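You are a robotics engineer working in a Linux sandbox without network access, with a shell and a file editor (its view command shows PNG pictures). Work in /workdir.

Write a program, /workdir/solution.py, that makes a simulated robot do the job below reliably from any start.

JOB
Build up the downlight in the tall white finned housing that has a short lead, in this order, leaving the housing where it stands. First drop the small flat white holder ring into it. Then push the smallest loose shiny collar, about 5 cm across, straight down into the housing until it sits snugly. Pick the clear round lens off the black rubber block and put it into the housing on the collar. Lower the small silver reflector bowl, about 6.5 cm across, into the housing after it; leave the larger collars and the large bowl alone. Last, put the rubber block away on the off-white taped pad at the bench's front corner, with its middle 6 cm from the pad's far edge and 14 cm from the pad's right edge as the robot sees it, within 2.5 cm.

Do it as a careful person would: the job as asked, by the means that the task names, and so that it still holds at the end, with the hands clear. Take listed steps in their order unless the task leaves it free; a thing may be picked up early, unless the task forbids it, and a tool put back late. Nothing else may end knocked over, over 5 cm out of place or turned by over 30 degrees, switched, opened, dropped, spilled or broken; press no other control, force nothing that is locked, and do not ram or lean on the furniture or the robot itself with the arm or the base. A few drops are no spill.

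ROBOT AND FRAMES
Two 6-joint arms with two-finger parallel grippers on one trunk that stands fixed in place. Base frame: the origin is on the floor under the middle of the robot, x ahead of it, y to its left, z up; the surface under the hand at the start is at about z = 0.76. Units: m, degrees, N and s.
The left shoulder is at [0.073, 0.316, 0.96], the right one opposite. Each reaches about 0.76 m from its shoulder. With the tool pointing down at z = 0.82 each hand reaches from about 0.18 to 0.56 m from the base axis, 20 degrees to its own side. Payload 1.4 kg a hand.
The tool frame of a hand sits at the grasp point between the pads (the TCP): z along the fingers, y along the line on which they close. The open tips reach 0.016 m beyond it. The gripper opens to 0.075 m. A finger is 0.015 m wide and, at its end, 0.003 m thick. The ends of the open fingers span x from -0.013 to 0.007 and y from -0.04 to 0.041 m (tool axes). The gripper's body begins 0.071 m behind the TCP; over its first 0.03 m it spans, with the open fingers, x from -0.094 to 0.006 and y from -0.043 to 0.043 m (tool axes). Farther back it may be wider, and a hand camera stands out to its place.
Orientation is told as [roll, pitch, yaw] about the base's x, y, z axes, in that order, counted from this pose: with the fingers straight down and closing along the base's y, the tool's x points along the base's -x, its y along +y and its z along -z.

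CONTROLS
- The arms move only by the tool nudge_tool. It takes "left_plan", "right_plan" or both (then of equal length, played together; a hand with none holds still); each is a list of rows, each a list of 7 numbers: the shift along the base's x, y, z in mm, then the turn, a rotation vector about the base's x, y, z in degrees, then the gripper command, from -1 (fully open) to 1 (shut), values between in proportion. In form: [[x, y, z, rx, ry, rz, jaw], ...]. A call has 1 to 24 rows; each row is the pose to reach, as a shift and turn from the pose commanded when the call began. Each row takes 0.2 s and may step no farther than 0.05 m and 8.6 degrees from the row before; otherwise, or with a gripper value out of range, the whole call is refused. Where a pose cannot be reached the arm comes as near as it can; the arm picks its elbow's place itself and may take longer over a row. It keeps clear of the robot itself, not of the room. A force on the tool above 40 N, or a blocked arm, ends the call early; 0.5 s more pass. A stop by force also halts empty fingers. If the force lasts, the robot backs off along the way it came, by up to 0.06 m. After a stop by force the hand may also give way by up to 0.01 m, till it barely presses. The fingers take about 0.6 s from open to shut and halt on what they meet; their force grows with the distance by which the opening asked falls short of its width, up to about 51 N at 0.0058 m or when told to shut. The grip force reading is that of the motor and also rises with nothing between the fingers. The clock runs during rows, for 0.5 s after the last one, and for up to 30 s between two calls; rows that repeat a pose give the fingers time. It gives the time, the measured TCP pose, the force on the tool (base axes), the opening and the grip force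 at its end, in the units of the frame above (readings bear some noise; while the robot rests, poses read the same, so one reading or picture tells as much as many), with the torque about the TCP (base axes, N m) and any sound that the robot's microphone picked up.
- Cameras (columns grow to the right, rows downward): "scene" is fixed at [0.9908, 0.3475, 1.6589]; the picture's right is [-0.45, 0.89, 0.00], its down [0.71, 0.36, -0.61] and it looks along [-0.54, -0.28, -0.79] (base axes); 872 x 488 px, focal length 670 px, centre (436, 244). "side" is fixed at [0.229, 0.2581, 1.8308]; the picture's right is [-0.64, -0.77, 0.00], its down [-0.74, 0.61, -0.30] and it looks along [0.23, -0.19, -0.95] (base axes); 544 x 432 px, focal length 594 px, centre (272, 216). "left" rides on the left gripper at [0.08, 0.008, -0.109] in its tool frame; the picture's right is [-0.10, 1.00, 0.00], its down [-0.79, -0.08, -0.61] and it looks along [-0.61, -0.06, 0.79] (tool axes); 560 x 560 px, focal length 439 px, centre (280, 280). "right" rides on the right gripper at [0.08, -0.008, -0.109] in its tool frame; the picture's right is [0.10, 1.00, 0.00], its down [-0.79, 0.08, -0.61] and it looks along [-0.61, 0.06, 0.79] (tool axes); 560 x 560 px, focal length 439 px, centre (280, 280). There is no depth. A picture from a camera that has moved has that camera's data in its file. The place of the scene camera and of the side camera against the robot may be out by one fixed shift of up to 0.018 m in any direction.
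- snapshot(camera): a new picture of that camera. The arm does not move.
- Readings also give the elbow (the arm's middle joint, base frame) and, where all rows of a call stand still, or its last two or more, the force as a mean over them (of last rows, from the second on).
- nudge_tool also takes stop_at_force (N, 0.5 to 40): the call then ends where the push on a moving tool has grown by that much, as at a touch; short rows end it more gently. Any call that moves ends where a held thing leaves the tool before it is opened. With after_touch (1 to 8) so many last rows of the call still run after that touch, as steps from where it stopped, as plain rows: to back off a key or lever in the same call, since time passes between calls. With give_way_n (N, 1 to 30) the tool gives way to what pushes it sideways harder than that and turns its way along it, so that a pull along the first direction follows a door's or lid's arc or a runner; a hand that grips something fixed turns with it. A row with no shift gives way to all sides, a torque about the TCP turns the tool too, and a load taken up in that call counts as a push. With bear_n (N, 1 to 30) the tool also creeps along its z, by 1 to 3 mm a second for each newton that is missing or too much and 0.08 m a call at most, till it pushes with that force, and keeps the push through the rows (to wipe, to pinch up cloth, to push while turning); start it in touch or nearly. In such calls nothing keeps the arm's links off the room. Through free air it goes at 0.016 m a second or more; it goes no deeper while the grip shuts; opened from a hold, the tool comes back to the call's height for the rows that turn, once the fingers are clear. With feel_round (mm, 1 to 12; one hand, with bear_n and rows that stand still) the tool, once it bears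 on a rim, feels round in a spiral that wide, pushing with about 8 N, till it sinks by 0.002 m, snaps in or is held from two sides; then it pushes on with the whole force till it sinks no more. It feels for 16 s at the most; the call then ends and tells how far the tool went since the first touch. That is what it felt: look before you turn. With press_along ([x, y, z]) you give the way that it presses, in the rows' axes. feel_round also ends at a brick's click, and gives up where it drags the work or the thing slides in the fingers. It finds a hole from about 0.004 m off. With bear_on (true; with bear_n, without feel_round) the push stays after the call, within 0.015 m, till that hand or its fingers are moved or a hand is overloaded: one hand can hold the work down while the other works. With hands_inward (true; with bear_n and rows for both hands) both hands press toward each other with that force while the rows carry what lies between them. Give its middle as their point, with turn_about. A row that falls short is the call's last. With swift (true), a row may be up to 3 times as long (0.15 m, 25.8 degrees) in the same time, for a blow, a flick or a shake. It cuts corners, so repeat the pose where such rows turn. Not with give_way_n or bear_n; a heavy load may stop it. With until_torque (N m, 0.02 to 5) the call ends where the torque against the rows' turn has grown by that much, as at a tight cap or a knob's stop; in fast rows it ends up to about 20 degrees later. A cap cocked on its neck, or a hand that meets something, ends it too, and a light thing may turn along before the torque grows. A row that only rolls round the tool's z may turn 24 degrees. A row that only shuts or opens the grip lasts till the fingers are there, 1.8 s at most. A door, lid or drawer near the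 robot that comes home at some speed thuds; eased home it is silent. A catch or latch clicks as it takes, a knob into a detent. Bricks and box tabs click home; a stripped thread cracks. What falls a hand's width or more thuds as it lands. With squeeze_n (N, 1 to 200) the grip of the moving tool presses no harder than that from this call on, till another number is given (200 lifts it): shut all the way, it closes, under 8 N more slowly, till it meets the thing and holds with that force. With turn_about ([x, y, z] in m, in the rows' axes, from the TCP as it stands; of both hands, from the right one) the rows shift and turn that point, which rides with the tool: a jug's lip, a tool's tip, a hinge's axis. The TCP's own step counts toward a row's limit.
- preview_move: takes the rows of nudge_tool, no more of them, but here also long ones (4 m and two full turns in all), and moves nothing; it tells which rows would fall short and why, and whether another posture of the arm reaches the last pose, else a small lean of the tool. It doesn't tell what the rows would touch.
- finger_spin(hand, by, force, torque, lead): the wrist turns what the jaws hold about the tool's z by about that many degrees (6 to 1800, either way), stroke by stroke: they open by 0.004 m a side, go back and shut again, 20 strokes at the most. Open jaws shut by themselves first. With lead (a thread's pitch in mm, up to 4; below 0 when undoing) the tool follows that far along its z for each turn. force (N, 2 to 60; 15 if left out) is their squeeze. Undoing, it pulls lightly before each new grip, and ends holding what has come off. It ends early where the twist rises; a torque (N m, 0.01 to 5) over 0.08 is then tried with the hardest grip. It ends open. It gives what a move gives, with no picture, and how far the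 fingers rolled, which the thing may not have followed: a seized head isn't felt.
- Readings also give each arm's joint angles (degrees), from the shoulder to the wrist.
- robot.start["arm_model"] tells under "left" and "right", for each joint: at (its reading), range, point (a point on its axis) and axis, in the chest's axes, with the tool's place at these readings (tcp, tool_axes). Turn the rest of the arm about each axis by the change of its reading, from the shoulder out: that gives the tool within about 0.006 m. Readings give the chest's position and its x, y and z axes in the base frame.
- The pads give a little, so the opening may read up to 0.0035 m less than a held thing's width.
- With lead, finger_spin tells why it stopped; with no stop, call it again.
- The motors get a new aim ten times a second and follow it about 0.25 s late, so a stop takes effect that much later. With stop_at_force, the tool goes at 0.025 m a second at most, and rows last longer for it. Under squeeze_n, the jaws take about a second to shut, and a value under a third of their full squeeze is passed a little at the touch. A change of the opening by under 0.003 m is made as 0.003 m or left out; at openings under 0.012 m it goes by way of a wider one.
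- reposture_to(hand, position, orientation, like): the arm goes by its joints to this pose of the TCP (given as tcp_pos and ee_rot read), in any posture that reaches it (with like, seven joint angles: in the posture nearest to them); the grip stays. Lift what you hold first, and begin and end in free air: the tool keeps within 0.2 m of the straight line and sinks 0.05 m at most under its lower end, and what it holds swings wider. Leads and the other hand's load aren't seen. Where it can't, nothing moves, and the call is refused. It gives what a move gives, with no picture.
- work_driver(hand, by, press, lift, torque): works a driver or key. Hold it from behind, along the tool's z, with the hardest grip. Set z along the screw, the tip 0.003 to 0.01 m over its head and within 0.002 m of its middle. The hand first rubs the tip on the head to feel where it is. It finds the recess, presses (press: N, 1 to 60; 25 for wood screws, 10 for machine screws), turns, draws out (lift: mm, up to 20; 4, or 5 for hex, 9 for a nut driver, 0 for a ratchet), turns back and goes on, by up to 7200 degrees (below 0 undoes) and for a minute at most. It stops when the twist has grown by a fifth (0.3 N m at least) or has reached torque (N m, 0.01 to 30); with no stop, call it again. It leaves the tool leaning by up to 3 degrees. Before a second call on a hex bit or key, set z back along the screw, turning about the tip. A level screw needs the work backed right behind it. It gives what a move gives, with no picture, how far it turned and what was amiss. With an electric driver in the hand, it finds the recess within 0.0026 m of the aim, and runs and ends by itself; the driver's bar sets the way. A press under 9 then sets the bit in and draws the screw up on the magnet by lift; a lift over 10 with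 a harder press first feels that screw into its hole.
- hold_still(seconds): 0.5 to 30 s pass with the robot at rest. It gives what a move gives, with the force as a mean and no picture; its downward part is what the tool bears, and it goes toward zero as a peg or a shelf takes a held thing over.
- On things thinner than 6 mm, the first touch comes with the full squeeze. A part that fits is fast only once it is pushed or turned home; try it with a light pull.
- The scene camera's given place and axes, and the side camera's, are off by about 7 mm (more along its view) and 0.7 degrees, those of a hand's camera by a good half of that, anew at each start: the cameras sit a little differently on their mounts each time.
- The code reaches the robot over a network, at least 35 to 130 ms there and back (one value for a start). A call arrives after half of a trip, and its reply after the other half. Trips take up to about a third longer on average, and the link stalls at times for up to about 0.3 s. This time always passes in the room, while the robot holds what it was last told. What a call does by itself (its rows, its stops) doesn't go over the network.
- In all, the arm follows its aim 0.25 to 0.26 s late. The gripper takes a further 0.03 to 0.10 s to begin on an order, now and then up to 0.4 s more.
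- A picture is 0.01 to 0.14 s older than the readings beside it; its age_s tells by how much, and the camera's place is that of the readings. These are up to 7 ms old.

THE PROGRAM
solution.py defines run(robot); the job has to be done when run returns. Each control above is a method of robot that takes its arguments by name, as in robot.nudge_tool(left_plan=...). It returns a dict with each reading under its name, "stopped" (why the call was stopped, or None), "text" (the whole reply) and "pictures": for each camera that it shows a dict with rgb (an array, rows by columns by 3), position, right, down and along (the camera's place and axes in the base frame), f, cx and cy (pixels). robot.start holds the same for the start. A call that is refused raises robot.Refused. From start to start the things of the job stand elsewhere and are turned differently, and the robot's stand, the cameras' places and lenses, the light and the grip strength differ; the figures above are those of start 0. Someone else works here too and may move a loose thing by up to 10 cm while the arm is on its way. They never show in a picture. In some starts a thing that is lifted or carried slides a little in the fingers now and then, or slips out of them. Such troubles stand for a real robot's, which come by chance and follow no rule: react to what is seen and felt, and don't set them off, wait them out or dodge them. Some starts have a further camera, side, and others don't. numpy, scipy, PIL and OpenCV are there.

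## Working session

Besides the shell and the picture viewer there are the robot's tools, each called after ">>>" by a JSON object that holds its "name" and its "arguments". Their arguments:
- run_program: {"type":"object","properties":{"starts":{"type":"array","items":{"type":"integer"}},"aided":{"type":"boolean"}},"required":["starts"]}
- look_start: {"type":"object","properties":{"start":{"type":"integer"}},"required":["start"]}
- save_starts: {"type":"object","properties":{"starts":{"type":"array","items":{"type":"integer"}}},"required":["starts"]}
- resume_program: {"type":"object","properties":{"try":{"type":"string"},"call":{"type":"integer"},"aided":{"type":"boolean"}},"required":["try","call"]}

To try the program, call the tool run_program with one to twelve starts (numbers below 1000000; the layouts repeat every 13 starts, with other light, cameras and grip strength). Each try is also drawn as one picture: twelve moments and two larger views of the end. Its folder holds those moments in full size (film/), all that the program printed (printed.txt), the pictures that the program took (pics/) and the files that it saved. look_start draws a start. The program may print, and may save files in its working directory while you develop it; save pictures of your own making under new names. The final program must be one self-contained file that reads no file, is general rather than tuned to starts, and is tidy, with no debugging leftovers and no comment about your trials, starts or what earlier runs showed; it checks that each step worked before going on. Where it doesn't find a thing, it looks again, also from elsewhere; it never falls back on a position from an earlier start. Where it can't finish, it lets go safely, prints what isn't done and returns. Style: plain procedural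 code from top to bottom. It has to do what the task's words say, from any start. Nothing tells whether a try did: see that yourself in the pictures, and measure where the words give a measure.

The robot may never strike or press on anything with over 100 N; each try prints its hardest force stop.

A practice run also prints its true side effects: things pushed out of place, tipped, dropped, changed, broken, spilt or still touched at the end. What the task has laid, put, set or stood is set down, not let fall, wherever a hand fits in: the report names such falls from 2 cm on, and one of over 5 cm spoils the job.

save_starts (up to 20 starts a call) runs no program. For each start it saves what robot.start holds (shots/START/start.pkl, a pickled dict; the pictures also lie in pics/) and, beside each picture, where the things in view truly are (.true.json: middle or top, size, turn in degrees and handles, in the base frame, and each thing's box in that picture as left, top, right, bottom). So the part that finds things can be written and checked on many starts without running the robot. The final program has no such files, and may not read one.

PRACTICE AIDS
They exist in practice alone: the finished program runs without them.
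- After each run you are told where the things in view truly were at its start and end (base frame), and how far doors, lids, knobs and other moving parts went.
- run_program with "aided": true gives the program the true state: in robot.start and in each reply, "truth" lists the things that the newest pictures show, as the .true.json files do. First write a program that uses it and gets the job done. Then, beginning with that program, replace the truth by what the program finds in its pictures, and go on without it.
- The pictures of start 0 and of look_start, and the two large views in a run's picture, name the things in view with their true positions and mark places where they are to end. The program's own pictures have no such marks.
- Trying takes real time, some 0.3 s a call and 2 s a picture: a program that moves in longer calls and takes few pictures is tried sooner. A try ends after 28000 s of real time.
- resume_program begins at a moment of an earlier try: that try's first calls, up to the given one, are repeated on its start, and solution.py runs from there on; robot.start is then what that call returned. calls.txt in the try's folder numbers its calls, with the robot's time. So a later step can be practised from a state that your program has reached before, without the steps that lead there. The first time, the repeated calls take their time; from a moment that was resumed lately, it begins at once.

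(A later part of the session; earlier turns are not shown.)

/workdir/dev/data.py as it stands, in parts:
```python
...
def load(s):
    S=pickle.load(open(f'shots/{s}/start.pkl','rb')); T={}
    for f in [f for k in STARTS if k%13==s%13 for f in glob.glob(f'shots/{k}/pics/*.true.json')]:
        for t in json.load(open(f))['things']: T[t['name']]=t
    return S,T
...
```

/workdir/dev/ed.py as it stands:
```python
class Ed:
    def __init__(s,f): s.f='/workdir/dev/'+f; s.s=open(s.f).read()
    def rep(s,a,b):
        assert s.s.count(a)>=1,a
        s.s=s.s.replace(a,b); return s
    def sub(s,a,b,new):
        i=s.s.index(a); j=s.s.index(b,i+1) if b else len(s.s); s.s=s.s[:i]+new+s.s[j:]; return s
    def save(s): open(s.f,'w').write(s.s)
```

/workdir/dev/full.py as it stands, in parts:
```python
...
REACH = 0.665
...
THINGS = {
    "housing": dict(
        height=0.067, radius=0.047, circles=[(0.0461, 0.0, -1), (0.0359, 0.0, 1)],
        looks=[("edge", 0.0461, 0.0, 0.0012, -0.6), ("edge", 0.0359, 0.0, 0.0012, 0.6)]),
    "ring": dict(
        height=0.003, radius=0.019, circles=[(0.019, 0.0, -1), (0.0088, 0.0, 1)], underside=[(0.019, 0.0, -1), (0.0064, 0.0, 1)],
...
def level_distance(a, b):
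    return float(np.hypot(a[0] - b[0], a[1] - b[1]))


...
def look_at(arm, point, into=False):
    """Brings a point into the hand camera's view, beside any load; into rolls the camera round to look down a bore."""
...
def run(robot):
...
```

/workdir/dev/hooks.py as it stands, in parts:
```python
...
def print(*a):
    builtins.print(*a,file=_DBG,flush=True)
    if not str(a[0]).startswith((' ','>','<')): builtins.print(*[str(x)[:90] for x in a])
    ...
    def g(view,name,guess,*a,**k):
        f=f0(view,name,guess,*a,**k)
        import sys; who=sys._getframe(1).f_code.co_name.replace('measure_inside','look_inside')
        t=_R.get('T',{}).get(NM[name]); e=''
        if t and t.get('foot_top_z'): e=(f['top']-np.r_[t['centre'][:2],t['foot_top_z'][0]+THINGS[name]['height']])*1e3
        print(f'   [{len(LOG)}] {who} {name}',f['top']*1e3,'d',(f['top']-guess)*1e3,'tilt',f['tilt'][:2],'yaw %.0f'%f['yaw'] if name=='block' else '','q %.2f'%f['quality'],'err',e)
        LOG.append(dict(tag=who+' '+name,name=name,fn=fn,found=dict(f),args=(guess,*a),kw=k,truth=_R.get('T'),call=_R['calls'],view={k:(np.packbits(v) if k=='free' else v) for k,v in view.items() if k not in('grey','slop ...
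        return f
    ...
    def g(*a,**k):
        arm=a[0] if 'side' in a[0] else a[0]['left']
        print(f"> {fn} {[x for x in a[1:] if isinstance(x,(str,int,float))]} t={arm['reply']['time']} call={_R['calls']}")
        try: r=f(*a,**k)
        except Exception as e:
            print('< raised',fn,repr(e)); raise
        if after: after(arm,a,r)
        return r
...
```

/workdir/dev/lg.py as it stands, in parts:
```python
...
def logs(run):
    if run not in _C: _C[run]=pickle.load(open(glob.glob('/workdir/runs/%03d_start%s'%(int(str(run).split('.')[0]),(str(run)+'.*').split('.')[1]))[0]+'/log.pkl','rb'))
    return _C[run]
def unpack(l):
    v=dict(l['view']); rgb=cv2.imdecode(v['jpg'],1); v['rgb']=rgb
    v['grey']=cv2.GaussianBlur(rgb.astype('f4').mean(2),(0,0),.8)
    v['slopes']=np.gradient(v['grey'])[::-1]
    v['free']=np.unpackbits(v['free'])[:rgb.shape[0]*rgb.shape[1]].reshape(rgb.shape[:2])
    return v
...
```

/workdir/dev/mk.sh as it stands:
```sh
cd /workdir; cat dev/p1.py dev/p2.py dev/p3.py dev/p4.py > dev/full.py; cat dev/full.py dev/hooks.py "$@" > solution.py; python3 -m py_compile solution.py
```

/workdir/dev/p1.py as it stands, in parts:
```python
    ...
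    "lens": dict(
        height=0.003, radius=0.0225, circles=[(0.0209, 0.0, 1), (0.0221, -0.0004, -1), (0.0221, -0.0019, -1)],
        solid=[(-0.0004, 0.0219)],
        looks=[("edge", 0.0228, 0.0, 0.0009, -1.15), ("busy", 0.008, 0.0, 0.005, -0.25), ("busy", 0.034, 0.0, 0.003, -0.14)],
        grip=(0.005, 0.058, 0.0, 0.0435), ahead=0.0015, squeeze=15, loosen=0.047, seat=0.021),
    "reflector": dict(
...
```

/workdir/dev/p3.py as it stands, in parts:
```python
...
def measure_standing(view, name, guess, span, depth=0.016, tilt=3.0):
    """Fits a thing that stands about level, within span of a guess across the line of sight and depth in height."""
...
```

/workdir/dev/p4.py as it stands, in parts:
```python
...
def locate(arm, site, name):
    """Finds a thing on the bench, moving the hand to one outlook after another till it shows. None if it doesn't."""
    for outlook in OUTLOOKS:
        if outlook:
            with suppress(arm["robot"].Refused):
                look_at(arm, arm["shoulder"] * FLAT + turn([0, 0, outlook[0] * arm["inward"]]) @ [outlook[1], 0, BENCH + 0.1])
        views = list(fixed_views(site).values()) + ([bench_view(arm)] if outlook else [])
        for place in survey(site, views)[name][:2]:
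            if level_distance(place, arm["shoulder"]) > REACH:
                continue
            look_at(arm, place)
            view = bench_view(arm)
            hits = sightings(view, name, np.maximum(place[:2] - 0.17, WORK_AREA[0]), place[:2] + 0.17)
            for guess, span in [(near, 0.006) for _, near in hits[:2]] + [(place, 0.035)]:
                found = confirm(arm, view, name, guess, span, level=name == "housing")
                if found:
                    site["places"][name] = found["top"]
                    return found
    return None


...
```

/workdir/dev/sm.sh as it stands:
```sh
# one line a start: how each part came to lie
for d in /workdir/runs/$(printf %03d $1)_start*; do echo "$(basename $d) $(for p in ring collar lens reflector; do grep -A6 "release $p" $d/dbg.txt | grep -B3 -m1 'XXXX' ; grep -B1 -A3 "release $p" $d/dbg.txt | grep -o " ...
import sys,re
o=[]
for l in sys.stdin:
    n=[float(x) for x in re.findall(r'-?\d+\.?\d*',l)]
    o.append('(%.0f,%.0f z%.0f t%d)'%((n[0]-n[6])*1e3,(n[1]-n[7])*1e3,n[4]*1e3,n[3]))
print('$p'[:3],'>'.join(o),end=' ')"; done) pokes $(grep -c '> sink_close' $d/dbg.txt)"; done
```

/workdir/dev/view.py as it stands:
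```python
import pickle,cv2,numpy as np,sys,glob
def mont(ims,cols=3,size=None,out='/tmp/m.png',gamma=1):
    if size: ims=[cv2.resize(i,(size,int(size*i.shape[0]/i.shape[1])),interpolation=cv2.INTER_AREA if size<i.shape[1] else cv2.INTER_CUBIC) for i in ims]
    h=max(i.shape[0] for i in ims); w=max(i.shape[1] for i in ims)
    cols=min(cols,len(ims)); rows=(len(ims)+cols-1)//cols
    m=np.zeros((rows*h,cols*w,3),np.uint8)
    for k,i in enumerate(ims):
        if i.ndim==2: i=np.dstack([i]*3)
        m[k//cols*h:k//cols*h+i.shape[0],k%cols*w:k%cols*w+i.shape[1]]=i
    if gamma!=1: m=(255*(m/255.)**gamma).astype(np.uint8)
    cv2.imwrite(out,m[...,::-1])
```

```bash
cd /workdir && cat > dev/t33.py <<'E'
import re,glob,numpy as np,pickle
R=[]
for f in sorted(glob.glob('runs/0[3-9]*_start*/dbg.txt')):
    L=open(f).read().split('\n'); 
    try: G=pickle.load(open(f.replace('dbg.txt','log.pkl'),'rb'))
    except Exception: continue
    col=[g['truth']['reflector collar']['centre'] for g in G if g['truth'] and g['name']=='collar' and g['tag'].startswith('look_in') and 'reflector collar' in g['truth']]
    for i,l in enumerate(L):
        if l.startswith('  release lens'):
            t=[eval(m[7:]) for m in L[i+1:i+9] if m.startswith('  TRUE')][:2]
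            if len(t)<2 or len(t[0])<2 or not col: continue
            (a,h),b=t[0],t[1][0]
            if np.hypot(*(np.array(a[1])-h[1])[:2])>.03 or b[0]!='lens': continue
            n=[float(x) for x in re.findall(r'-?\d+\.\d*',l)]
            rim=[m for m in L[i-12:i] if 'confirm housing' in m]
            r=[float(x) for x in re.findall(r'-?\d+\.\d*',rim[-1])][:3] if rim else [np.nan]*3
            d=(np.array(a[1])-col[-1])[:2]*1e3; e=np.array(n[:2])-r[:2]-(np.array(a[1])-h[1])[:2]*1e3
            R.append((round(a[3][0]*1e3-804+a[2]*.39),round(np.hypot(*d),1),d.round().tolist(),'t%d'%a[2],'FELL' if b[2]>10 else '',f[6:8]+'.'+f.split('start')[1].split('/')[0],'off',n[3],n[5],'est-true',e.round().tolist(),n[0]))
for r in sorted(R,reverse=True)[:26]: print(*r[:-1])
E_=np.array([r[-2]+[r[7],r[8]] for r in R if int(r[5][:2])>=50]); print(len(R),sum(r[4]=='FELL' for r in R),np.nanmean(E_,0),np.nanstd(E_,0)); print(np.corrcoef(E_[~np.isnan(E_).any(1)].T).round(2))
E
python3 dev/t33.py
```

```text
14 4.1 [-1.0, -4.0] t0  31.19 off 0.7 6.1 est-true [0.0, 1.0]
8 5.1 [5.0, -1.0] t1 FELL 67.136 off -2.7 7.7 est-true [-3.0, 1.0]
8 4.2 [-3.0, 3.0] t1 FELL 35.17 off 2.1 5.6 est-true [2.0, -0.0]
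8 4.1 [-4.0, 1.0] t2  31.21 off 0.8 6.1 est-true [2.0, -1.0]
8 3.2 [3.0, -1.0] t2  59.111 off -1.6 6.7 est-true [-2.0, 1.0]
8 3.0 [3.0, 0.0] t1  50.30 off -0.3 7.6 est-true [-2.0, 1.0]
8 2.2 [-2.0, 1.0] t0 FELL 35.20 off 1.0 5.5 est-true [2.0, -1.0]
7 3.2 [-1.0, 3.0] t1  43.20 off 0.9 4.4 est-true [1.0, -1.0]
7 2.2 [2.0, 1.0] t2  67.137 off -1.5 6.1 est-true [-1.0, -0.0]
7 1.0 [1.0, 0.0] t1  46.32 off -0.8 7.2 est-true [-1.0, 1.0]
7 1.0 [-1.0, 0.0] t1  35.22 off 2.1 5.8 est-true [2.0, -0.0]
6 5.1 [-5.0, -1.0] t1  31.14 off 1.3 4.3 est-true [1.0, -0.0]
6 3.2 [3.0, -1.0] t1  51.52 off -2.0 5.9 est-true [-1.0, 0.0]
6 2.8 [2.0, 2.0] t1  51.41 off 0.3 7.6 est-true [-1.0, -0.0]
6 2.0 [2.0, 0.0] t2  53.103 off 1.3 7.1 est-true [0.0, -0.0]
6 2.0 [-2.0, 0.0] t2  35.18 off 1.9 4.5 est-true [2.0, -1.0]
6 1.4 [-1.0, 1.0] t2  35.15 off 0.3 5.6 est-true [0.0, -1.0]
6 1.4 [-1.0, 1.0] t1  35.26 off 1.4 5.4 est-true [1.0, -0.0]
5 5.1 [-5.0, -1.0] t1  31.13 off 0.4 4.1 est-true [1.0, -1.0]
5 2.8 [2.0, -2.0] t2  63.124 off -1.6 5.3 est-true [-1.0, 1.0]
5 2.2 [2.0, 1.0] t1  59.113 off 0.6 7.9 est-true [-1.0, -0.0]
5 2.2 [-2.0, 1.0] t1  31.23 off 1.5 5.5 est-true [2.0, 0.0]
5 2.0 [2.0, 0.0] t1  51.45 off -1.7 6.2 est-true [-1.0, -0.0]
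5 1.4 [1.0, 1.0] t2  63.117 off -1.1 6.6 est-true [-1.0, -1.0]
5 1.4 [1.0, -1.0] t1  63.111 off -0.8 6.4 est-true [-2.0, -0.0]
5 1.0 [1.0, 0.0] t1  53.100 off 0.1 8.7 est-true [-1.0, 0.0]
75 3 [-1.15384615  0.46153846 -0.68653846  6.49615385] [0.84089273 0.7195495  0.90914771 0.98253235]
[[ 1.   -0.36  0.28 -0.13]
 [-0.36  1.   -0.33 -0.08]
 [ 0.28 -0.33  1.    0.46]
 [-0.13 -0.08  0.46  1.  ]]
```

```bash
cd /workdir && cat > dev/t34.py <<'E'
import glob,numpy as np,pickle
np.set_printoptions(precision=2,suppress=True)
NM=dict(ring='holder ring',collar='reflector collar',lens='lens',reflector='reflector'); H=dict(ring=.0015,collar=.014,lens=.0015,reflector=.0125)
D={n:[] for n in NM}
for f in sorted(glob.glob('runs/0[5-9]*_start*/log.pkl')):
    L=pickle.load(open(f,'rb')); last={}
    for a,b in zip(L,L[1:]):
        if a['tag'].startswith('see_load') and b['tag']=='confirm housing' and a['name'] in NM and a['truth'] and a['view']['id']==b['view']['id']:
            T=a['truth']; t,h=T.get(NM[a['name']]),T.get('downlight housing')
            if not t or not h: continue
            e=(a['found']['top']-b['found']['top'])-(np.array(t['centre'])+[0,0,H[a['name']]]-np.r_[h['centre'][:2],.8273])
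            o=np.r_[np.array(h['centre'][:2])-[.073,.316],0]; far=np.linalg.norm(o); o/=far
            last[a['name']]=[e@o*1e3,e@np.cross([0,0,1],o)*1e3,e[2]*1e3,far]
    for n,v in last.items(): D[n].append(v)
for n,v in D.items():
    v=np.array(v)
    for lab,s in (('near',v[:,3]<.585),('far',v[:,3]>=.585)): print(n,lab,s.sum(),v[s,:3].mean(0),v[s,:3].std(0))
E
python3 dev/t34.py
```

```text
ring near 43 [-0.38 -0.03  0.54] [1.65 0.55 1.18]
ring far 17 [-0.54  0.    0.51] [1.98 0.58 0.99]
collar near 38 [0.44 0.25 0.26] [0.85 0.53 0.79]
collar far 14 [0.53 0.01 0.47] [0.99 0.53 0.61]
lens near 38 [-1.8  -0.14  0.82] [0.48 0.45 0.52]
lens far 14 [-2.19 -0.21  0.99] [0.87 0.48 0.42]
reflector near 45 [-2.37  0.09 -3.13] [0.98 0.6  0.74]
reflector far 13 [-2.43  0.14 -3.49] [1.27 0.67 0.44]
```

```bash
cd /workdir && cat > dev/t35.py <<'E'
import sys; sys.path.insert(0,'/workdir/dev')
from lg import *
C0=list(THINGS['lens']['circles']); R=[]; Q=[]
for f in sorted(glob.glob('runs/06*_start*/log.pkl')):
    L=pickle.load(open(f,'rb'))
    for i,l in enumerate(L):
        if l['tag']=='look_inside lens' and l['found']['quality']>.7:
            r=[]
            for s in (1,1.012):
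                THINGS['lens']['circles']=[(a*s,b,c) for a,b,c in C0]
                p=measure_standing(unpack(l),'lens',l['args'][0],.012,depth=.004); r+=[(p['top']-l['args'][0])[2]*1e3-.7,p['quality']]
            R.append(r)
        if l['tag']=='confirm lens' and i+1<len(L) and 'block' in L[i+1]['tag'] and l['found']['quality']>.6:
            Q.append(l['found']['quality'])
print(len(R),np.mean(R,0),np.std(R,0))
E
python3 dev/t35.py; grep -h "confirm lens\|confirm collar\|confirm ring" runs/067_start13[0-9]/dbg.txt | awk '{n=$3; s=$0; sub(/.*err \[/,"",s); sub(/\]/,"",s); split(s,e," "); c[n]++; x[n]+=e[1]; z[n]+=e[3]} END{for(n in c) print n,c[n],x[n]/c[n],z[n]/c[n]}'
```

```text
18 [ 1.5   0.94 -1.14  0.93] [0.54 0.03 0.59 0.03]
ring 27 -0.274074 5.01111
lens 292 -63.6473 -3.65068
collar 27 -3.3 4.3
```

```bash
cd /workdir/dev && python3 - <<'E'
from ed import Ed
e=Ed('p1.py')
e.rep("circles=[(0.0209, 0.0, 1), (0.0221, -0.0004, -1), (0.0221, -0.0019, -1)]","circles=[(0.0211, 0.0, 1), (0.0223, -0.0004, -1), (0.0223, -0.0019, -1)]")
e.rep("solid=[(-0.0004, 0.0219)]","solid=[(-0.0004, 0.0221)]")
e.rep("grip=(0.005, 0.058, 0.0, 0.0435), ahead=0.0015","grip=(0.004, 0.058, 0.0, 0.0435), ahead=0.0035")
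e.save()
E
cd ..; sh dev/mk.sh; awk '/> look_inside \[.lens/{c=1} c' runs/067_start136/dbg.txt | grep -v "^ *\." | cut -c1-120 | sed -n '1,22p'
```

```text
> look_inside ['lens'] t=108.6 call=132
   [49] look_inside housing [594.6   8.4 840.1] d [4.5 3.6 4. ] tilt [-0.2  0.1]  q 0.89 err [ 1.6 -2.6 13.1]
   [50] look_inside lens [590.7   5.  825.1] d [-3.8 -3.3  6. ] tilt [1.8 0.6]  q 0.35 err [-17.3  -7.   41.1]
<  tip [615.8  13.4 936.1] gap 46.6 F [ 0.6 -0.1 -0.6] None
> locate ['lens'] t=110.9 call=135
   [51] confirm lens [606.2 753.5 786. ] d [-5.8 -3.5 -1. ] tilt [0.3 0.5]  q 0.29 err [ -1.8 741.5   2. ]
   [52] confirm lens [492.3 710.7 732.3] d [ 21.3  18.2 -30.7] tilt [-0.4  0.5]  q 0.23 err [-115.7  698.7  -51.7]
   [53] confirm lens [420.5 618.4 811.2] d [-60.  -23.6  24.2] tilt [ 0.2 -0.2]  q 0.15 err [-187.5  606.4   27.2]
   [54] confirm lens [601.3 603.1 763.8] d [-0.2 -2.4  0.8] tilt [0.2 0.5]  q 0.26 err [ -6.7 591.1 -20.2]
   [55] confirm lens [588.9 592.2 779.5] d [ 6.9  4.7 -7.5] tilt [-0.3 -0.2]  q 0.26 err [-19.1 580.2  -4.5]
   [56] confirm lens [564.6 505.4 760.9] d [15.1 -0.1 -2.1] tilt [0. 0.]  q 0.25 err [-43.4 493.4 -23.1]
   [57] confirm lens [563.6 571.9 787.4] d [-1.9  0.9  0.4] tilt [-0.   0.2]  q 0.22 err [-44.4 559.9   3.4]
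   [58] confirm lens [590.1 603.5 769. ] d [-12.9  -5.    6. ] tilt [ 0.2 -0.3]  q 0.26 err [-17.9 591.5 -15. ]
   [59] confirm lens [579.6 506.  741.4] d [ 30.1   0.5 -21.6] tilt [-0.1  0.4]  q 0.25 err [-28.4 494.  -42.6]
   [60] confirm lens [570.5 569.7 801.7] d [-14.5 -16.3  14.7] tilt [ 0.2 -0.4]  q 0.26 err [-37.5 557.7  17.7]
   [61] confirm lens [548.  491.  806.5] d [-17.5  -8.   19.5] tilt [-0.1 -0.3]  q 0.25 err [-60.  479.   22.5]
   [62] confirm lens [543.6 489.6 796.7] d [-16.4  18.6   9.7] tilt [0.8 0.2]  q 0.29 err [-64.4 477.6  12.7]
   [63] confirm lens [585.1 738.4 804.5] d [-26.9 -18.6  17.5] tilt [0.6 0.3]  q 0.32 err [-22.9 726.4  20.5]
   [64] confirm lens [478.4 701.4 749.2] d [  7.4   8.9 -13.8] tilt [-0.2 -0.1]  q 0.23 err [-129.6  689.4  -34.8]
   [65] confirm lens [444.5 658.1 806.6] d [-36.   16.1  19.6] tilt [-0.1  0.1]  q 0.19 err [-163.5  646.1   22.6]
   [66] confirm lens [607.2 590.2 756.7] d [ 1.2 -4.8 -6.3] tilt [-0.   0.2]  q 0.26 err [ -0.8 578.2 -27.3]
   [67] confirm lens [583.5 727.5 807.3] d [-31.5 -29.5  20.3] tilt [ 0.4 -0.7]  q 0.36 err [-24.5 715.5  23.3]
```

```bash
cd /workdir && python3 - <<'E'
import sys; sys.path.insert(0,'dev')
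from lg import *
import subprocess
out=[]
for r in ('67.136','35.17','35.20'):
    L=logs(r); ks=[i for i,l in enumerate(L) if l['tag']=='look_inside lens' and l['found']['quality']<.7]
    T=L[ks[0]]['truth']; print(r,ks[:3],{k:(T[k]['centre'],T[k].get('tilt'),T[k].get('foot_top_z')) for k in ('lens','reflector collar','downlight housing') if k in T})
    out.append('%s:%d'%(r,ks[0]))
subprocess.run(['python3','dev/lg.py',' '.join(out),'dict(half=110,K=1.7,cols=3,dots=False)'])
E
```

```text
67.136 [50, 97, 141] {'lens': ([0.608, 0.012, 0.8], 38, [0.781, 0.818]), 'reflector collar': ([0.591, 0.012, 0.79], 0, [0.776, 0.804]), 'downlight housing': ([0.593, 0.011, 0.794], 0, [0.76, 0.828])}
35.17 [70] {'lens': ([0.611, 0.158, 0.796], 38, [0.778, 0.815]), 'reflector collar': ([0.632, 0.155, 0.79], 0, [0.776, 0.804]), 'downlight housing': ([0.626, 0.158, 0.794], 0, [0.76, 0.828])}
35.20 [70] {'lens': ([0.581, 0.032, 0.798], 38, [0.778, 0.818]), 'reflector collar': ([0.6, 0.032, 0.79], 0, [0.776, 0.804]), 'downlight housing': ([0.597, 0.033, 0.794], 0, [0.76, 0.828])}
```

View /tmp/m.png

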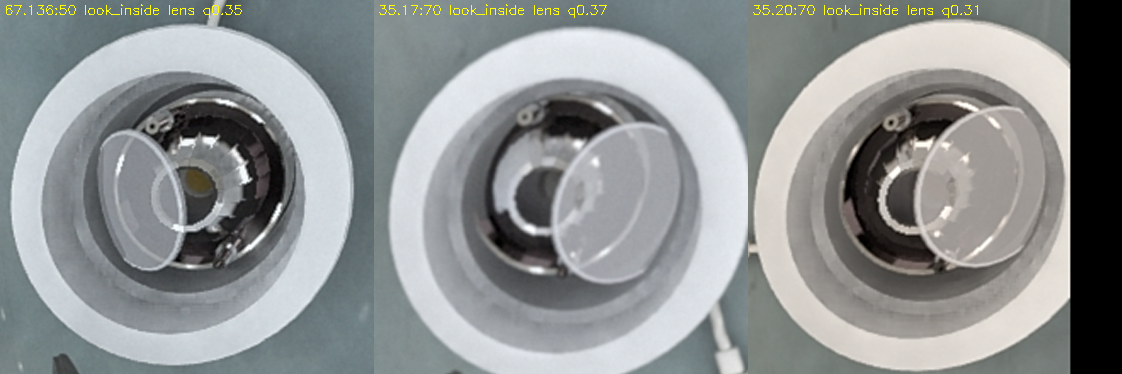

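```bash
cd /workdir/dev && python3 - <<'E'
from ed import Ed
e=Ed('p4.py')
e.rep('''            if level_distance(place, arm["shoulder"]) > REACH:
                continue
            look_at(arm, place)
''','''            if level_distance(place, arm["shoulder"]) > REACH:
                continue
            with suppress(arm["robot"].Refused):
                look_at(arm, place)
''')
e.save()
E
cd ..; sh dev/mk.sh
```

```text
(no output)
```

>>> {"name": "run_program", "arguments": {"starts": [136,149,150,143,162,140], "aided": true}}

```text
start 136: the program ran to its end; ended at 218 s after 248 calls; force stops 0; side effects: none; picture: runs/068_start136/film.png
truly, at the start (base frame, m): holder ring middle [0.515, 0.127, 0.762], turned 3.0 degrees; downlight housing middle [0.593, 0.011, 0.794], turned -10.0 degrees; reflector collar middle [0.41, -0.06, 0.774], turned -90.0 degrees; first housing mouth top [0.593, 0.011, 0.775], turned -2.0 degrees; lens middle [0.39, 0.04, 0.785], turned -90.0 degrees; reflector middle [0.43, 0.14, 0.776], turned -90.0 degrees; rubber block middle [0.39, 0.04, 0.772], turned -90.0 degrees; taped work pad top [0.384, -0.282, 0.762], turned -90.0 degrees; right torque collar middle [0.375, -0.405, 0.971], turned to 60.0 degrees (shut 0.0, open 200.0); electric screwdriver middle [0.376, -0.405, 1.085], turned -60.0 degrees; tissue paper middle [0.36, 0.256, 0.762], its own corners [[0.351, 0.253, 0.764], [0.356, 0.247, 0.76], [0.369, 0.258, 0.76], [0.363, 0.265, 0.76]], 100% lying open; right driver bit middle [0.374, -0.405, 0.917], turned to -0.0 degrees (shut 0.0, open 360.0); right start lever middle [0.388, -0.426, 1.057], turned to -0.0 degrees (shut 0.0, open 4.0); tissue paper middle [0.313, -0.315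, 0.762], its own corners [[0.274, -0.296, 0.762], [0.295, -0.355, 0.762], [0.353, -0.333, 0.762], [0.332, -0.275, 0.762]], 100% lying open; small downlight housing middle [0.541, -0.269, 0.783], turned -90.0 degrees; lead connector middle [0.559, -0.069, 0.763], turned -40.0 degrees
truly, at the end (base frame, m): holder ring middle [0.592, 0.009, 0.778], turned -9.0 degrees; downlight housing middle [0.592, 0.011, 0.794], turned -9.0 degrees; reflector collar middle [0.591, 0.01, 0.79], turned -71.0 degrees; first housing mouth top [0.592, 0.011, 0.775], turned -1.0 degrees; lens middle [0.591, 0.011, 0.805], turned -120.0 degrees; reflector middle [0.592, 0.011, 0.812], turned -96.0 degrees; rubber block middle [0.463, -0.308, 0.774], turned -91.0 degrees; taped work pad top [0.384, -0.282, 0.762], turned -90.0 degrees; electric screwdriver middle [0.376, -0.405, 1.085], turned -60.0 degrees; right torque collar middle [0.375, -0.405, 0.971], turned to 60.0 degrees (shut 0.0, open 200.0); right start lever middle [0.388, -0.426, 1.057], turned to -0.0 degrees (shut 0.0, open 4.0); right driver bit middle [0.374, -0.405, 0.917], turned to -0.0 degrees (shut 0.0, open 360.0); tissue paper middle [0.36, 0.256, 0.762], its own corners [[0.351, 0.253, 0.764], [0.356, 0.247, 0.76], [0.369, 0.258, 0.76], [0.363, 0.265, 0.76]], 100% lying open; tissue paper middle [0.313, -0.315, 0.762], its own corners [[0.274, -0.296, 0.762], [0.295, -0.355, 0.762], [0.353, -0.333, 0.762], [0.332, -0.275, 0.762]], 100% lying open; large reflector collar middle [0.418, 0.602, 0.78], turned -22.0 degrees
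truly, parts that move: right torque collar turns from 0 (shut) to 200 (open) degrees: 60 at the start, 60 to 60 on the way, 60 at the end; right driver bit turns from 0 (shut) to 360 (open) degrees: -0 at the start, -0 to -0 on the way, -0 at the end; right start lever turns from 0 (shut) to 4 (open) degrees: -0 at the start, -0 to -0 on the way, -0 at the end; first housing left screw turns from 1800 (shut) to 0 (open) degrees: -0 at the start, -0 to -0 on the way, -0 at the end
block: the block is not to be seen under the hand
done
calls 248 pics 78 real 337 s cpu 23

start 149: the program ran to its end; ended at 197 s after 236 calls; force stops 0; side effects: none; picture: runs/068_start149/film.png
truly, at the start (base frame, m): holder ring middle [0.515, 0.127, 0.762], turned 3.0 degrees; downlight housing middle [0.593, 0.011, 0.794], turned -10.0 degrees; reflector collar middle [0.41, -0.06, 0.774], turned -90.0 degrees; first housing mouth top [0.593, 0.011, 0.775], turned -2.0 degrees; lens middle [0.39, 0.04, 0.785], turned -90.0 degrees; reflector middle [0.43, 0.14, 0.776], turned -90.0 degrees; rubber block middle [0.39, 0.04, 0.772], turned -90.0 degrees; taped work pad top [0.384, -0.282, 0.762], turned -90.0 degrees; large reflector collar middle [0.418, 0.602, 0.78], turned -22.0 degrees; tissue paper middle [0.36, 0.256, 0.762], its own corners [[0.351, 0.253, 0.764], [0.356, 0.247, 0.76], [0.369, 0.258, 0.76], [0.363, 0.265, 0.76]], 100% lying open; right torque collar middle [0.375, -0.405, 0.971], turned to 60.0 degrees (shut 0.0, open 200.0); tissue paper middle [0.313, -0.315, 0.762], its own corners [[0.274, -0.296, 0.762], [0.295, -0.355, 0.762], [0.353, -0.333, 0.762], [0.332, -0.275, 0.762]], 100% lying open; electric screwdriver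 middle [0.376, -0.405, 1.085], turned -60.0 degrees; right driver bit middle [0.374, -0.405, 0.917], turned to -0.0 degrees (shut 0.0, open 360.0); right start lever middle [0.388, -0.426, 1.057], turned to -0.0 degrees (shut 0.0, open 4.0); large reflector collar middle [0.562, 0.483, 0.78], turned -28.0 degrees
truly, at the end (base frame, m): holder ring middle [0.593, 0.01, 0.778], turned -8.0 degrees; downlight housing middle [0.593, 0.011, 0.794], turned -10.0 degrees; reflector collar middle [0.593, 0.009, 0.79], turned -73.0 degrees; first housing mouth top [0.593, 0.011, 0.775], turned -2.0 degrees; lens middle [0.594, 0.01, 0.805], turned -120.0 degrees; reflector middle [0.593, 0.011, 0.812], turned -96.0 degrees; rubber block middle [0.459, -0.31, 0.774], turned -91.0 degrees; taped work pad top [0.384, -0.282, 0.762], turned -90.0 degrees; electric screwdriver middle [0.376, -0.405, 1.085], turned -60.0 degrees; right torque collar middle [0.375, -0.405, 0.971], turned to 60.0 degrees (shut 0.0, open 200.0); right start lever middle [0.388, -0.426, 1.057], turned to -0.0 degrees (shut 0.0, open 4.0); right driver bit middle [0.374, -0.405, 0.917], turned to -0.0 degrees (shut 0.0, open 360.0); tissue paper middle [0.36, 0.256, 0.762], its own corners [[0.351, 0.253, 0.764], [0.356, 0.247, 0.76], [0.369, 0.258, 0.76], [0.363, 0.265, 0.76]], 100% lying open; tissue paper middle [0.313, -0.315, 0.762], its own corners [[0.274, -0.296, 0.762], [0.295, -0.355, 0.762], [0.353, -0.333, 0.762], [0.332, -0.275, 0.762]], 100% lying open; large reflector collar middle [0.418, 0.602, 0.78], turned -22.0 degrees
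truly, parts that move: right torque collar turns from 0 (shut) to 200 (open) degrees: 60 at the start, 60 to 60 on the way, 60 at the end; right driver bit turns from 0 (shut) to 360 (open) degrees: -0 at the start, -0 to -0 on the way, -0 at the end; right start lever turns from 0 (shut) to 4 (open) degrees: -0 at the start, -0 to -0 on the way, -0 at the end; first housing left screw turns from 1800 (shut) to 0 (open) degrees: -0 at the start, -0 to -0 on the way, -0 at the end
done
calls 236 pics 76 real 305 s cpu 18

start 150: the program ran to its end; ended at 198 s after 228 calls; force stops 0; side effects: none; picture: runs/068_start150/film.png
truly, at the start (base frame, m): holder ring middle [0.6, 0.202, 0.762], turned -92.0 degrees; downlight housing middle [0.597, 0.033, 0.794], turned 115.0 degrees; reflector collar middle [0.41, -0.01, 0.774], turned -90.0 degrees; first housing mouth top [0.597, 0.033, 0.775], turned 123.0 degrees; lens middle [0.39, 0.09, 0.785], turned -90.0 degrees; reflector middle [0.43, 0.19, 0.776], turned -90.0 degrees; rubber block middle [0.39, 0.09, 0.772], turned -90.0 degrees; taped work pad top [0.384, -0.232, 0.762], turned -90.0 degrees; right torque collar middle [0.375, -0.355, 0.971], turned to 60.0 degrees (shut 0.0, open 200.0); electric screwdriver middle [0.376, -0.355, 1.085], turned -60.0 degrees; right driver bit middle [0.375, -0.355, 0.917], turned to -0.0 degrees (shut 0.0, open 360.0); tissue paper middle [0.314, -0.265, 0.762], its own corners [[0.274, -0.246, 0.762], [0.295, -0.305, 0.762], [0.353, -0.283, 0.762], [0.332, -0.225, 0.762]], 100% lying open; right start lever middle [0.388, -0.376, 1.057], turned to -0.0 degrees (shut 0.0, open 4.0); tissue paper middle [0.36, 0.306, 0.762], its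 own corners [[0.351, 0.303, 0.764], [0.356, 0.297, 0.76], [0.369, 0.309, 0.76], [0.363, 0.315, 0.76]], 100% lying open; large reflector collar middle [0.418, 0.652, 0.78], turned -22.0 degrees; small downlight housing middle [0.541, -0.219, 0.783], turned -90.0 degrees
truly, at the end (base frame, m): holder ring middle [0.596, 0.034, 0.778], turned -88.0 degrees; downlight housing middle [0.595, 0.034, 0.794], turned 118.0 degrees; reflector collar middle [0.595, 0.035, 0.79], turned -74.0 degrees; first housing mouth top [0.595, 0.034, 0.775], turned 126.0 degrees; lens middle [0.593, 0.037, 0.805], turned -114.0 degrees; reflector middle [0.596, 0.034, 0.812], turned -100.0 degrees; rubber block middle [0.447, -0.245, 0.774], turned -84.0 degrees; taped work pad top [0.384, -0.232, 0.762], turned -90.0 degrees; electric screwdriver middle [0.376, -0.355, 1.085], turned -60.0 degrees; right start lever middle [0.388, -0.376, 1.057], turned to -0.0 degrees (shut 0.0, open 4.0); right torque collar middle [0.375, -0.355, 0.971], turned to 60.0 degrees (shut 0.0, open 200.0); right driver bit middle [0.375, -0.355, 0.917], turned to -0.0 degrees (shut 0.0, open 360.0); tissue paper middle [0.314, -0.265, 0.762], its own corners [[0.274, -0.246, 0.762], [0.295, -0.305, 0.762], [0.353, -0.283, 0.762], [0.332, -0.225, 0.762]], 100% lying open; tissue paper middle [0.36, 0.306, 0.762], its own corners [[0.351, 0.303, 0.764], [0.356, 0.297, 0.76], [0.369, 0.309, 0.76], [0.363, 0.315, 0.76]], 100% lying open
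truly, parts that move: right torque collar turns from 0 (shut) to 200 (open) degrees: 60 at the start, 60 to 60 on the way, 60 at the end; right driver bit turns from 0 (shut) to 360 (open) degrees: -0 at the start, -0 to -0 on the way, -0 at the end; right start lever turns from 0 (shut) to 4 (open) degrees: -0 at the start, -0 to -0 on the way, -0 at the end; first housing right screw turns from 1800 (shut) to 0 (open) degrees: -0 at the start, -0 to -0 on the way, -0 at the end
done
calls 228 pics 72 real 301 s cpu 19

start 143: the program ran to its end; ended at 195 s after 231 calls; force stops 0; side effects: none; picture: runs/068_start143/film.png
truly, at the start (base frame, m): holder ring middle [0.568, 0.358, 0.762], turned 149.0 degrees; downlight housing middle [0.655, 0.204, 0.794], turned -23.0 degrees; reflector collar middle [0.46, 0.14, 0.774], turned -90.0 degrees; first housing mouth top [0.655, 0.204, 0.775], turned -15.0 degrees; lens middle [0.44, 0.24, 0.785], turned -90.0 degrees; reflector middle [0.48, 0.34, 0.776], turned -90.0 degrees; rubber block middle [0.44, 0.24, 0.772], turned -90.0 degrees; taped work pad top [0.434, -0.082, 0.762], turned -90.0 degrees; right driver bit middle [0.425, -0.205, 0.917], turned to -0.0 degrees (shut 0.0, open 360.0); right torque collar middle [0.425, -0.205, 0.971], turned to 60.0 degrees (shut 0.0, open 200.0); tape roll middle [0.549, -0.268, 0.786], turned -90.0 degrees; right start lever middle [0.438, -0.226, 1.057], turned to -0.0 degrees (shut 0.0, open 4.0); tissue paper middle [0.364, -0.115, 0.762], its own corners [[0.324, -0.096, 0.762], [0.345, -0.155, 0.762], [0.403, -0.133, 0.762], [0.382, -0.075, 0.762]], 100% lying open; LED test bulb middle [0.467, -0.401, 0.69], turned 0.0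 degrees; electric screwdriver middle [0.426, -0.205, 1.085], turned -60.0 degrees; rail light plug middle [0.604, -0.411, 0.701], turned 180.0 degrees
truly, at the end (base frame, m): downlight housing middle [0.654, 0.203, 0.794], turned -20.0 degrees; reflector collar middle [0.655, 0.203, 0.79], turned -75.0 degrees; first housing mouth top [0.654, 0.203, 0.775], turned -12.0 degrees; lens middle [0.655, 0.203, 0.805], turned -96.0 degrees; reflector middle [0.653, 0.204, 0.811], turned -106.0 degrees; rubber block middle [0.504, -0.091, 0.774], turned -132.0 degrees; taped work pad top [0.434, -0.082, 0.762], turned -90.0 degrees; right driver bit middle [0.425, -0.205, 0.917], turned to -0.0 degrees (shut 0.0, open 360.0); right torque collar middle [0.425, -0.205, 0.971], turned to 60.0 degrees (shut 0.0, open 200.0); tape roll middle [0.549, -0.268, 0.786], turned -90.0 degrees; right start lever middle [0.438, -0.226, 1.057], turned to -0.0 degrees (shut 0.0, open 4.0); tissue paper middle [0.364, -0.115, 0.762], its own corners [[0.324, -0.096, 0.762], [0.345, -0.155, 0.762], [0.403, -0.133, 0.762], [0.382, -0.075, 0.762]], 100% lying open; LED test bulb middle [0.467, -0.401, 0.69], turned 0.0 degrees; electric screwdriver middle [0.426, -0.205, 1.085], turned -60.0 degrees; rail light plug middle [0.604, -0.411, 0.701], turned 180.0 degrees; small downlight housing middle [0.591, -0.069, 0.783], turned -90.0 degrees
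truly, parts that move: right driver bit turns from 0 (shut) to 360 (open) degrees: -0 at the start, -0 to -0 on the way, -0 at the end; right torque collar turns from 0 (shut) to 200 (open) degrees: 60 at the start, 60 to 60 on the way, 60 at the end; right start lever turns from 0 (shut) to 4 (open) degrees: -0 at the start, -0 to -0 on the way, -0 at the end; first housing left screw turns from 1800 (shut) to 0 (open) degrees: -0 at the start, -0 to -0 on the way, -0 at the end
done
calls 231 pics 68 real 298 s cpu 18

start 162: the program ran to its end; ended at 190 s after 227 calls; force stops 0; side effects: none; picture: runs/068_start162/film.png
truly, at the start (base frame, m): holder ring middle [0.515, 0.127, 0.762], turned 3.0 degrees; downlight housing middle [0.593, 0.011, 0.794], turned -10.0 degrees; reflector collar middle [0.41, -0.06, 0.774], turned -90.0 degrees; first housing mouth top [0.593, 0.011, 0.775], turned -2.0 degrees; lens middle [0.39, 0.04, 0.785], turned -90.0 degrees; reflector middle [0.43, 0.14, 0.776], turned -90.0 degrees; rubber block middle [0.39, 0.04, 0.772], turned -90.0 degrees; taped work pad top [0.384, -0.282, 0.762], turned -90.0 degrees; right torque collar middle [0.375, -0.405, 0.971], turned to 60.0 degrees (shut 0.0, open 200.0); electric screwdriver middle [0.376, -0.405, 1.085], turned -60.0 degrees; right driver bit middle [0.374, -0.405, 0.917], turned to -0.0 degrees (shut 0.0, open 360.0); right start lever middle [0.388, -0.426, 1.057], turned to -0.0 degrees (shut 0.0, open 4.0); tissue paper middle [0.313, -0.315, 0.762], its own corners [[0.274, -0.296, 0.762], [0.295, -0.355, 0.762], [0.353, -0.333, 0.762], [0.332, -0.275, 0.762]], 100% lying open; large reflector collar middle [0.418, 0.602, 0.78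], turned -22.0 degrees; tissue paper middle [0.36, 0.256, 0.762], its own corners [[0.351, 0.253, 0.764], [0.356, 0.247, 0.76], [0.369, 0.258, 0.76], [0.363, 0.265, 0.76]], 100% lying open; small downlight housing middle [0.541, -0.269, 0.783], turned -90.0 degrees
truly, at the end (base frame, m): holder ring middle [0.593, 0.011, 0.778], turned -7.0 degrees; downlight housing middle [0.593, 0.011, 0.794], turned -10.0 degrees; reflector collar middle [0.593, 0.012, 0.79], turned -75.0 degrees; first housing mouth top [0.593, 0.011, 0.775], turned -2.0 degrees; lens middle [0.594, 0.012, 0.805], turned -121.0 degrees; reflector middle [0.593, 0.011, 0.812], turned -97.0 degrees; rubber block middle [0.457, -0.298, 0.774], turned -89.0 degrees; taped work pad top [0.384, -0.282, 0.762], turned -90.0 degrees; electric screwdriver middle [0.376, -0.405, 1.085], turned -60.0 degrees; right torque collar middle [0.375, -0.405, 0.971], turned to 60.0 degrees (shut 0.0, open 200.0); right start lever middle [0.388, -0.426, 1.057], turned to -0.0 degrees (shut 0.0, open 4.0); right driver bit middle [0.374, -0.405, 0.917], turned to -0.0 degrees (shut 0.0, open 360.0); tissue paper middle [0.36, 0.256, 0.762], its own corners [[0.351, 0.253, 0.764], [0.356, 0.247, 0.76], [0.369, 0.258, 0.76], [0.363, 0.265, 0.76]], 100% lying open; tissue paper middle [0.313, -0.315, 0.762], its own corners [[0.274, -0.296, 0.762], [0.295, -0.355, 0.762], [0.353, -0.333, 0.762], [0.332, -0.275, 0.762]], 100% lying open; large reflector collar middle [0.418, 0.602, 0.78], turned -22.0 degrees
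truly, parts that move: right torque collar turns from 0 (shut) to 200 (open) degrees: 60 at the start, 60 to 60 on the way, 60 at the end; right driver bit turns from 0 (shut) to 360 (open) degrees: -0 at the start, -0 to -0 on the way, -0 at the end; right start lever turns from 0 (shut) to 4 (open) degrees: -0 at the start, -0 to -0 on the way, -0 at the end; first housing left screw turns from 1800 (shut) to 0 (open) degrees: -0 at the start, -0 to -0 on the way, -0 at the end
done
calls 227 pics 72 real 296 s cpu 19

start 140: the program ran to its end; ended at 229 s after 259 calls; force stops 0; side effects: none; picture: runs/068_start140/film.png
truly, at the start (base frame, m): holder ring middle [0.58, 0.275, 0.762], turned 167.0 degrees; downlight housing middle [0.516, 0.05, 0.794], turned 4.0 degrees; reflector collar middle [0.41, -0.01, 0.774], turned -90.0 degrees; first housing mouth top [0.516, 0.05, 0.775], turned 12.0 degrees; lens middle [0.39, 0.09, 0.785], turned -90.0 degrees; reflector middle [0.43, 0.19, 0.776], turned -90.0 degrees; rubber block middle [0.39, 0.09, 0.772], turned -90.0 degrees; taped work pad top [0.384, -0.232, 0.762], turned -90.0 degrees; right torque collar middle [0.375, -0.355, 0.971], turned to 60.0 degrees (shut 0.0, open 200.0); electric screwdriver middle [0.376, -0.355, 1.085], turned -60.0 degrees; right driver bit middle [0.375, -0.355, 0.917], turned to -0.0 degrees (shut 0.0, open 360.0); tissue paper middle [0.314, -0.265, 0.762], its own corners [[0.274, -0.246, 0.762], [0.295, -0.305, 0.762], [0.353, -0.283, 0.762], [0.332, -0.225, 0.762]], 100% lying open; right start lever middle [0.388, -0.376, 1.057], turned to -0.0 degrees (shut 0.0, open 4.0); tissue paper middle [0.36, 0.306, 0.762], its own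 corners [[0.351, 0.303, 0.764], [0.356, 0.297, 0.76], [0.369, 0.309, 0.76], [0.363, 0.315, 0.76]], 100% lying open; large reflector collar middle [0.418, 0.652, 0.78], turned -22.0 degrees; lead connector middle [0.502, -0.036, 0.763], turned -27.0 degrees
truly, at the end (base frame, m): holder ring middle [0.517, 0.051, 0.778], turned 142.0 degrees; downlight housing middle [0.516, 0.05, 0.794], turned 3.0 degrees; reflector collar middle [0.518, 0.052, 0.79], turned -77.0 degrees; first housing mouth top [0.516, 0.05, 0.775], turned 11.0 degrees; lens middle [0.52, 0.051, 0.805], turned -116.0 degrees; reflector middle [0.516, 0.05, 0.812], turned -101.0 degrees; rubber block middle [0.457, -0.252, 0.774], turned -85.0 degrees; taped work pad top [0.384, -0.232, 0.762], turned -90.0 degrees; electric screwdriver middle [0.376, -0.355, 1.085], turned -60.0 degrees; right start lever middle [0.388, -0.376, 1.057], turned to -0.0 degrees (shut 0.0, open 4.0); right torque collar middle [0.375, -0.355, 0.971], turned to 60.0 degrees (shut 0.0, open 200.0); right driver bit middle [0.375, -0.355, 0.917], turned to -0.0 degrees (shut 0.0, open 360.0); tissue paper middle [0.314, -0.265, 0.762], its own corners [[0.274, -0.246, 0.762], [0.295, -0.305, 0.762], [0.353, -0.283, 0.762], [0.332, -0.225, 0.762]], 100% lying open; tissue paper middle [0.36, 0.306, 0.762], its own corners [[0.351, 0.303, 0.764], [0.356, 0.297, 0.76], [0.369, 0.309, 0.76], [0.363, 0.315, 0.76]], 100% lying open
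truly, parts that move: right torque collar turns from 0 (shut) to 200 (open) degrees: 60 at the start, 60 to 60 on the way, 60 at the end; right driver bit turns from 0 (shut) to 360 (open) degrees: -0 at the start, -0 to -0 on the way, -0 at the end; right start lever turns from 0 (shut) to 4 (open) degrees: -0 at the start, -0 to -0 on the way, -0 at the end; first housing left screw turns from 1800 (shut) to 0 (open) degrees: -0 at the start, -0 to -0 on the way, -0 at the end
block: the block is not to be seen under the hand
done
calls 259 pics 81 real 344 s cpu 23
```

```bash
cd /workdir; ls; ls runs | tail -20; wc -l dev/p?.py; sh dev/sm.sh 68 2>&1 | tail -60
```

```text
__pycache__
dev
mont.py
pics
runs
shots
solution.py
start0
tab.py
066_start120
066_start124
067_start125
067_start128
067_start129
067_start130
067_start132
067_start133
067_start134
067_start135
067_start136
067_start137
067_start138
067_start139
068_start136
068_start140
068_start143
068_start149
068_start150
068_start162
  143 dev/p1.py
  228 dev/p2.py
  303 dev/p3.py
  556 dev/p4.py
 1230 total
068_start136 rin (1,-1 z803 t1)>(0,-2 z776 t0) col (-2,-2 z814 t1)>(0,-1 z776 t0) len (-2,0 z808 t1)>(-1,0 z804 t0) ref (0,0 z795 t1)>(0,0 z795 t1)  pokes 1
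068_start140 rin (1,0 z804 t1)>(1,1 z776 t0) col (0,1 z812 t0)>(2,1 z776 t0) len (4,0 z805 t1)>(4,0 z804 t0) ref (0,0 z796 t0)>(0,0 z796 t0)  pokes 1
068_start143 rin (2,-1 z802 t1)>(2,-1 z776 t0) col (1,0 z808 t0)>(1,0 z776 t0) len (2,0 z804 t1)>(2,0 z804 t0) ref (-1,1 z794 t3)>(-1,1 z793 t3)  pokes 3
068_start149 rin (0,0 z805 t2)>(1,-1 z776 t0) col (1,-1 z810 t2)>(1,-2 z776 t0) len (2,-1 z806 t0)>(2,0 z804 t0) ref (0,0 z795 t1)>(0,0 z795 t1)  pokes 1
068_start150 rin (-1,0 z802 t2)>(1,0 z776 t0) col (0,1 z809 t1)>(0,1 z776 t0) len (-2,3 z807 t2)>(-2,3 z804 t0) ref (1,0 z795 t1)>(1,0 z795 t1)  pokes 1
068_start162 rin (0,0 z804 t1)>(1,0 z776 t0) col (0,0 z807 t2)>(1,1 z776 t0) len (2,1 z810 t1)>(2,2 z804 t0) ref (0,0 z795 t1)>(0,0 z795 t1)  pokes 1
```

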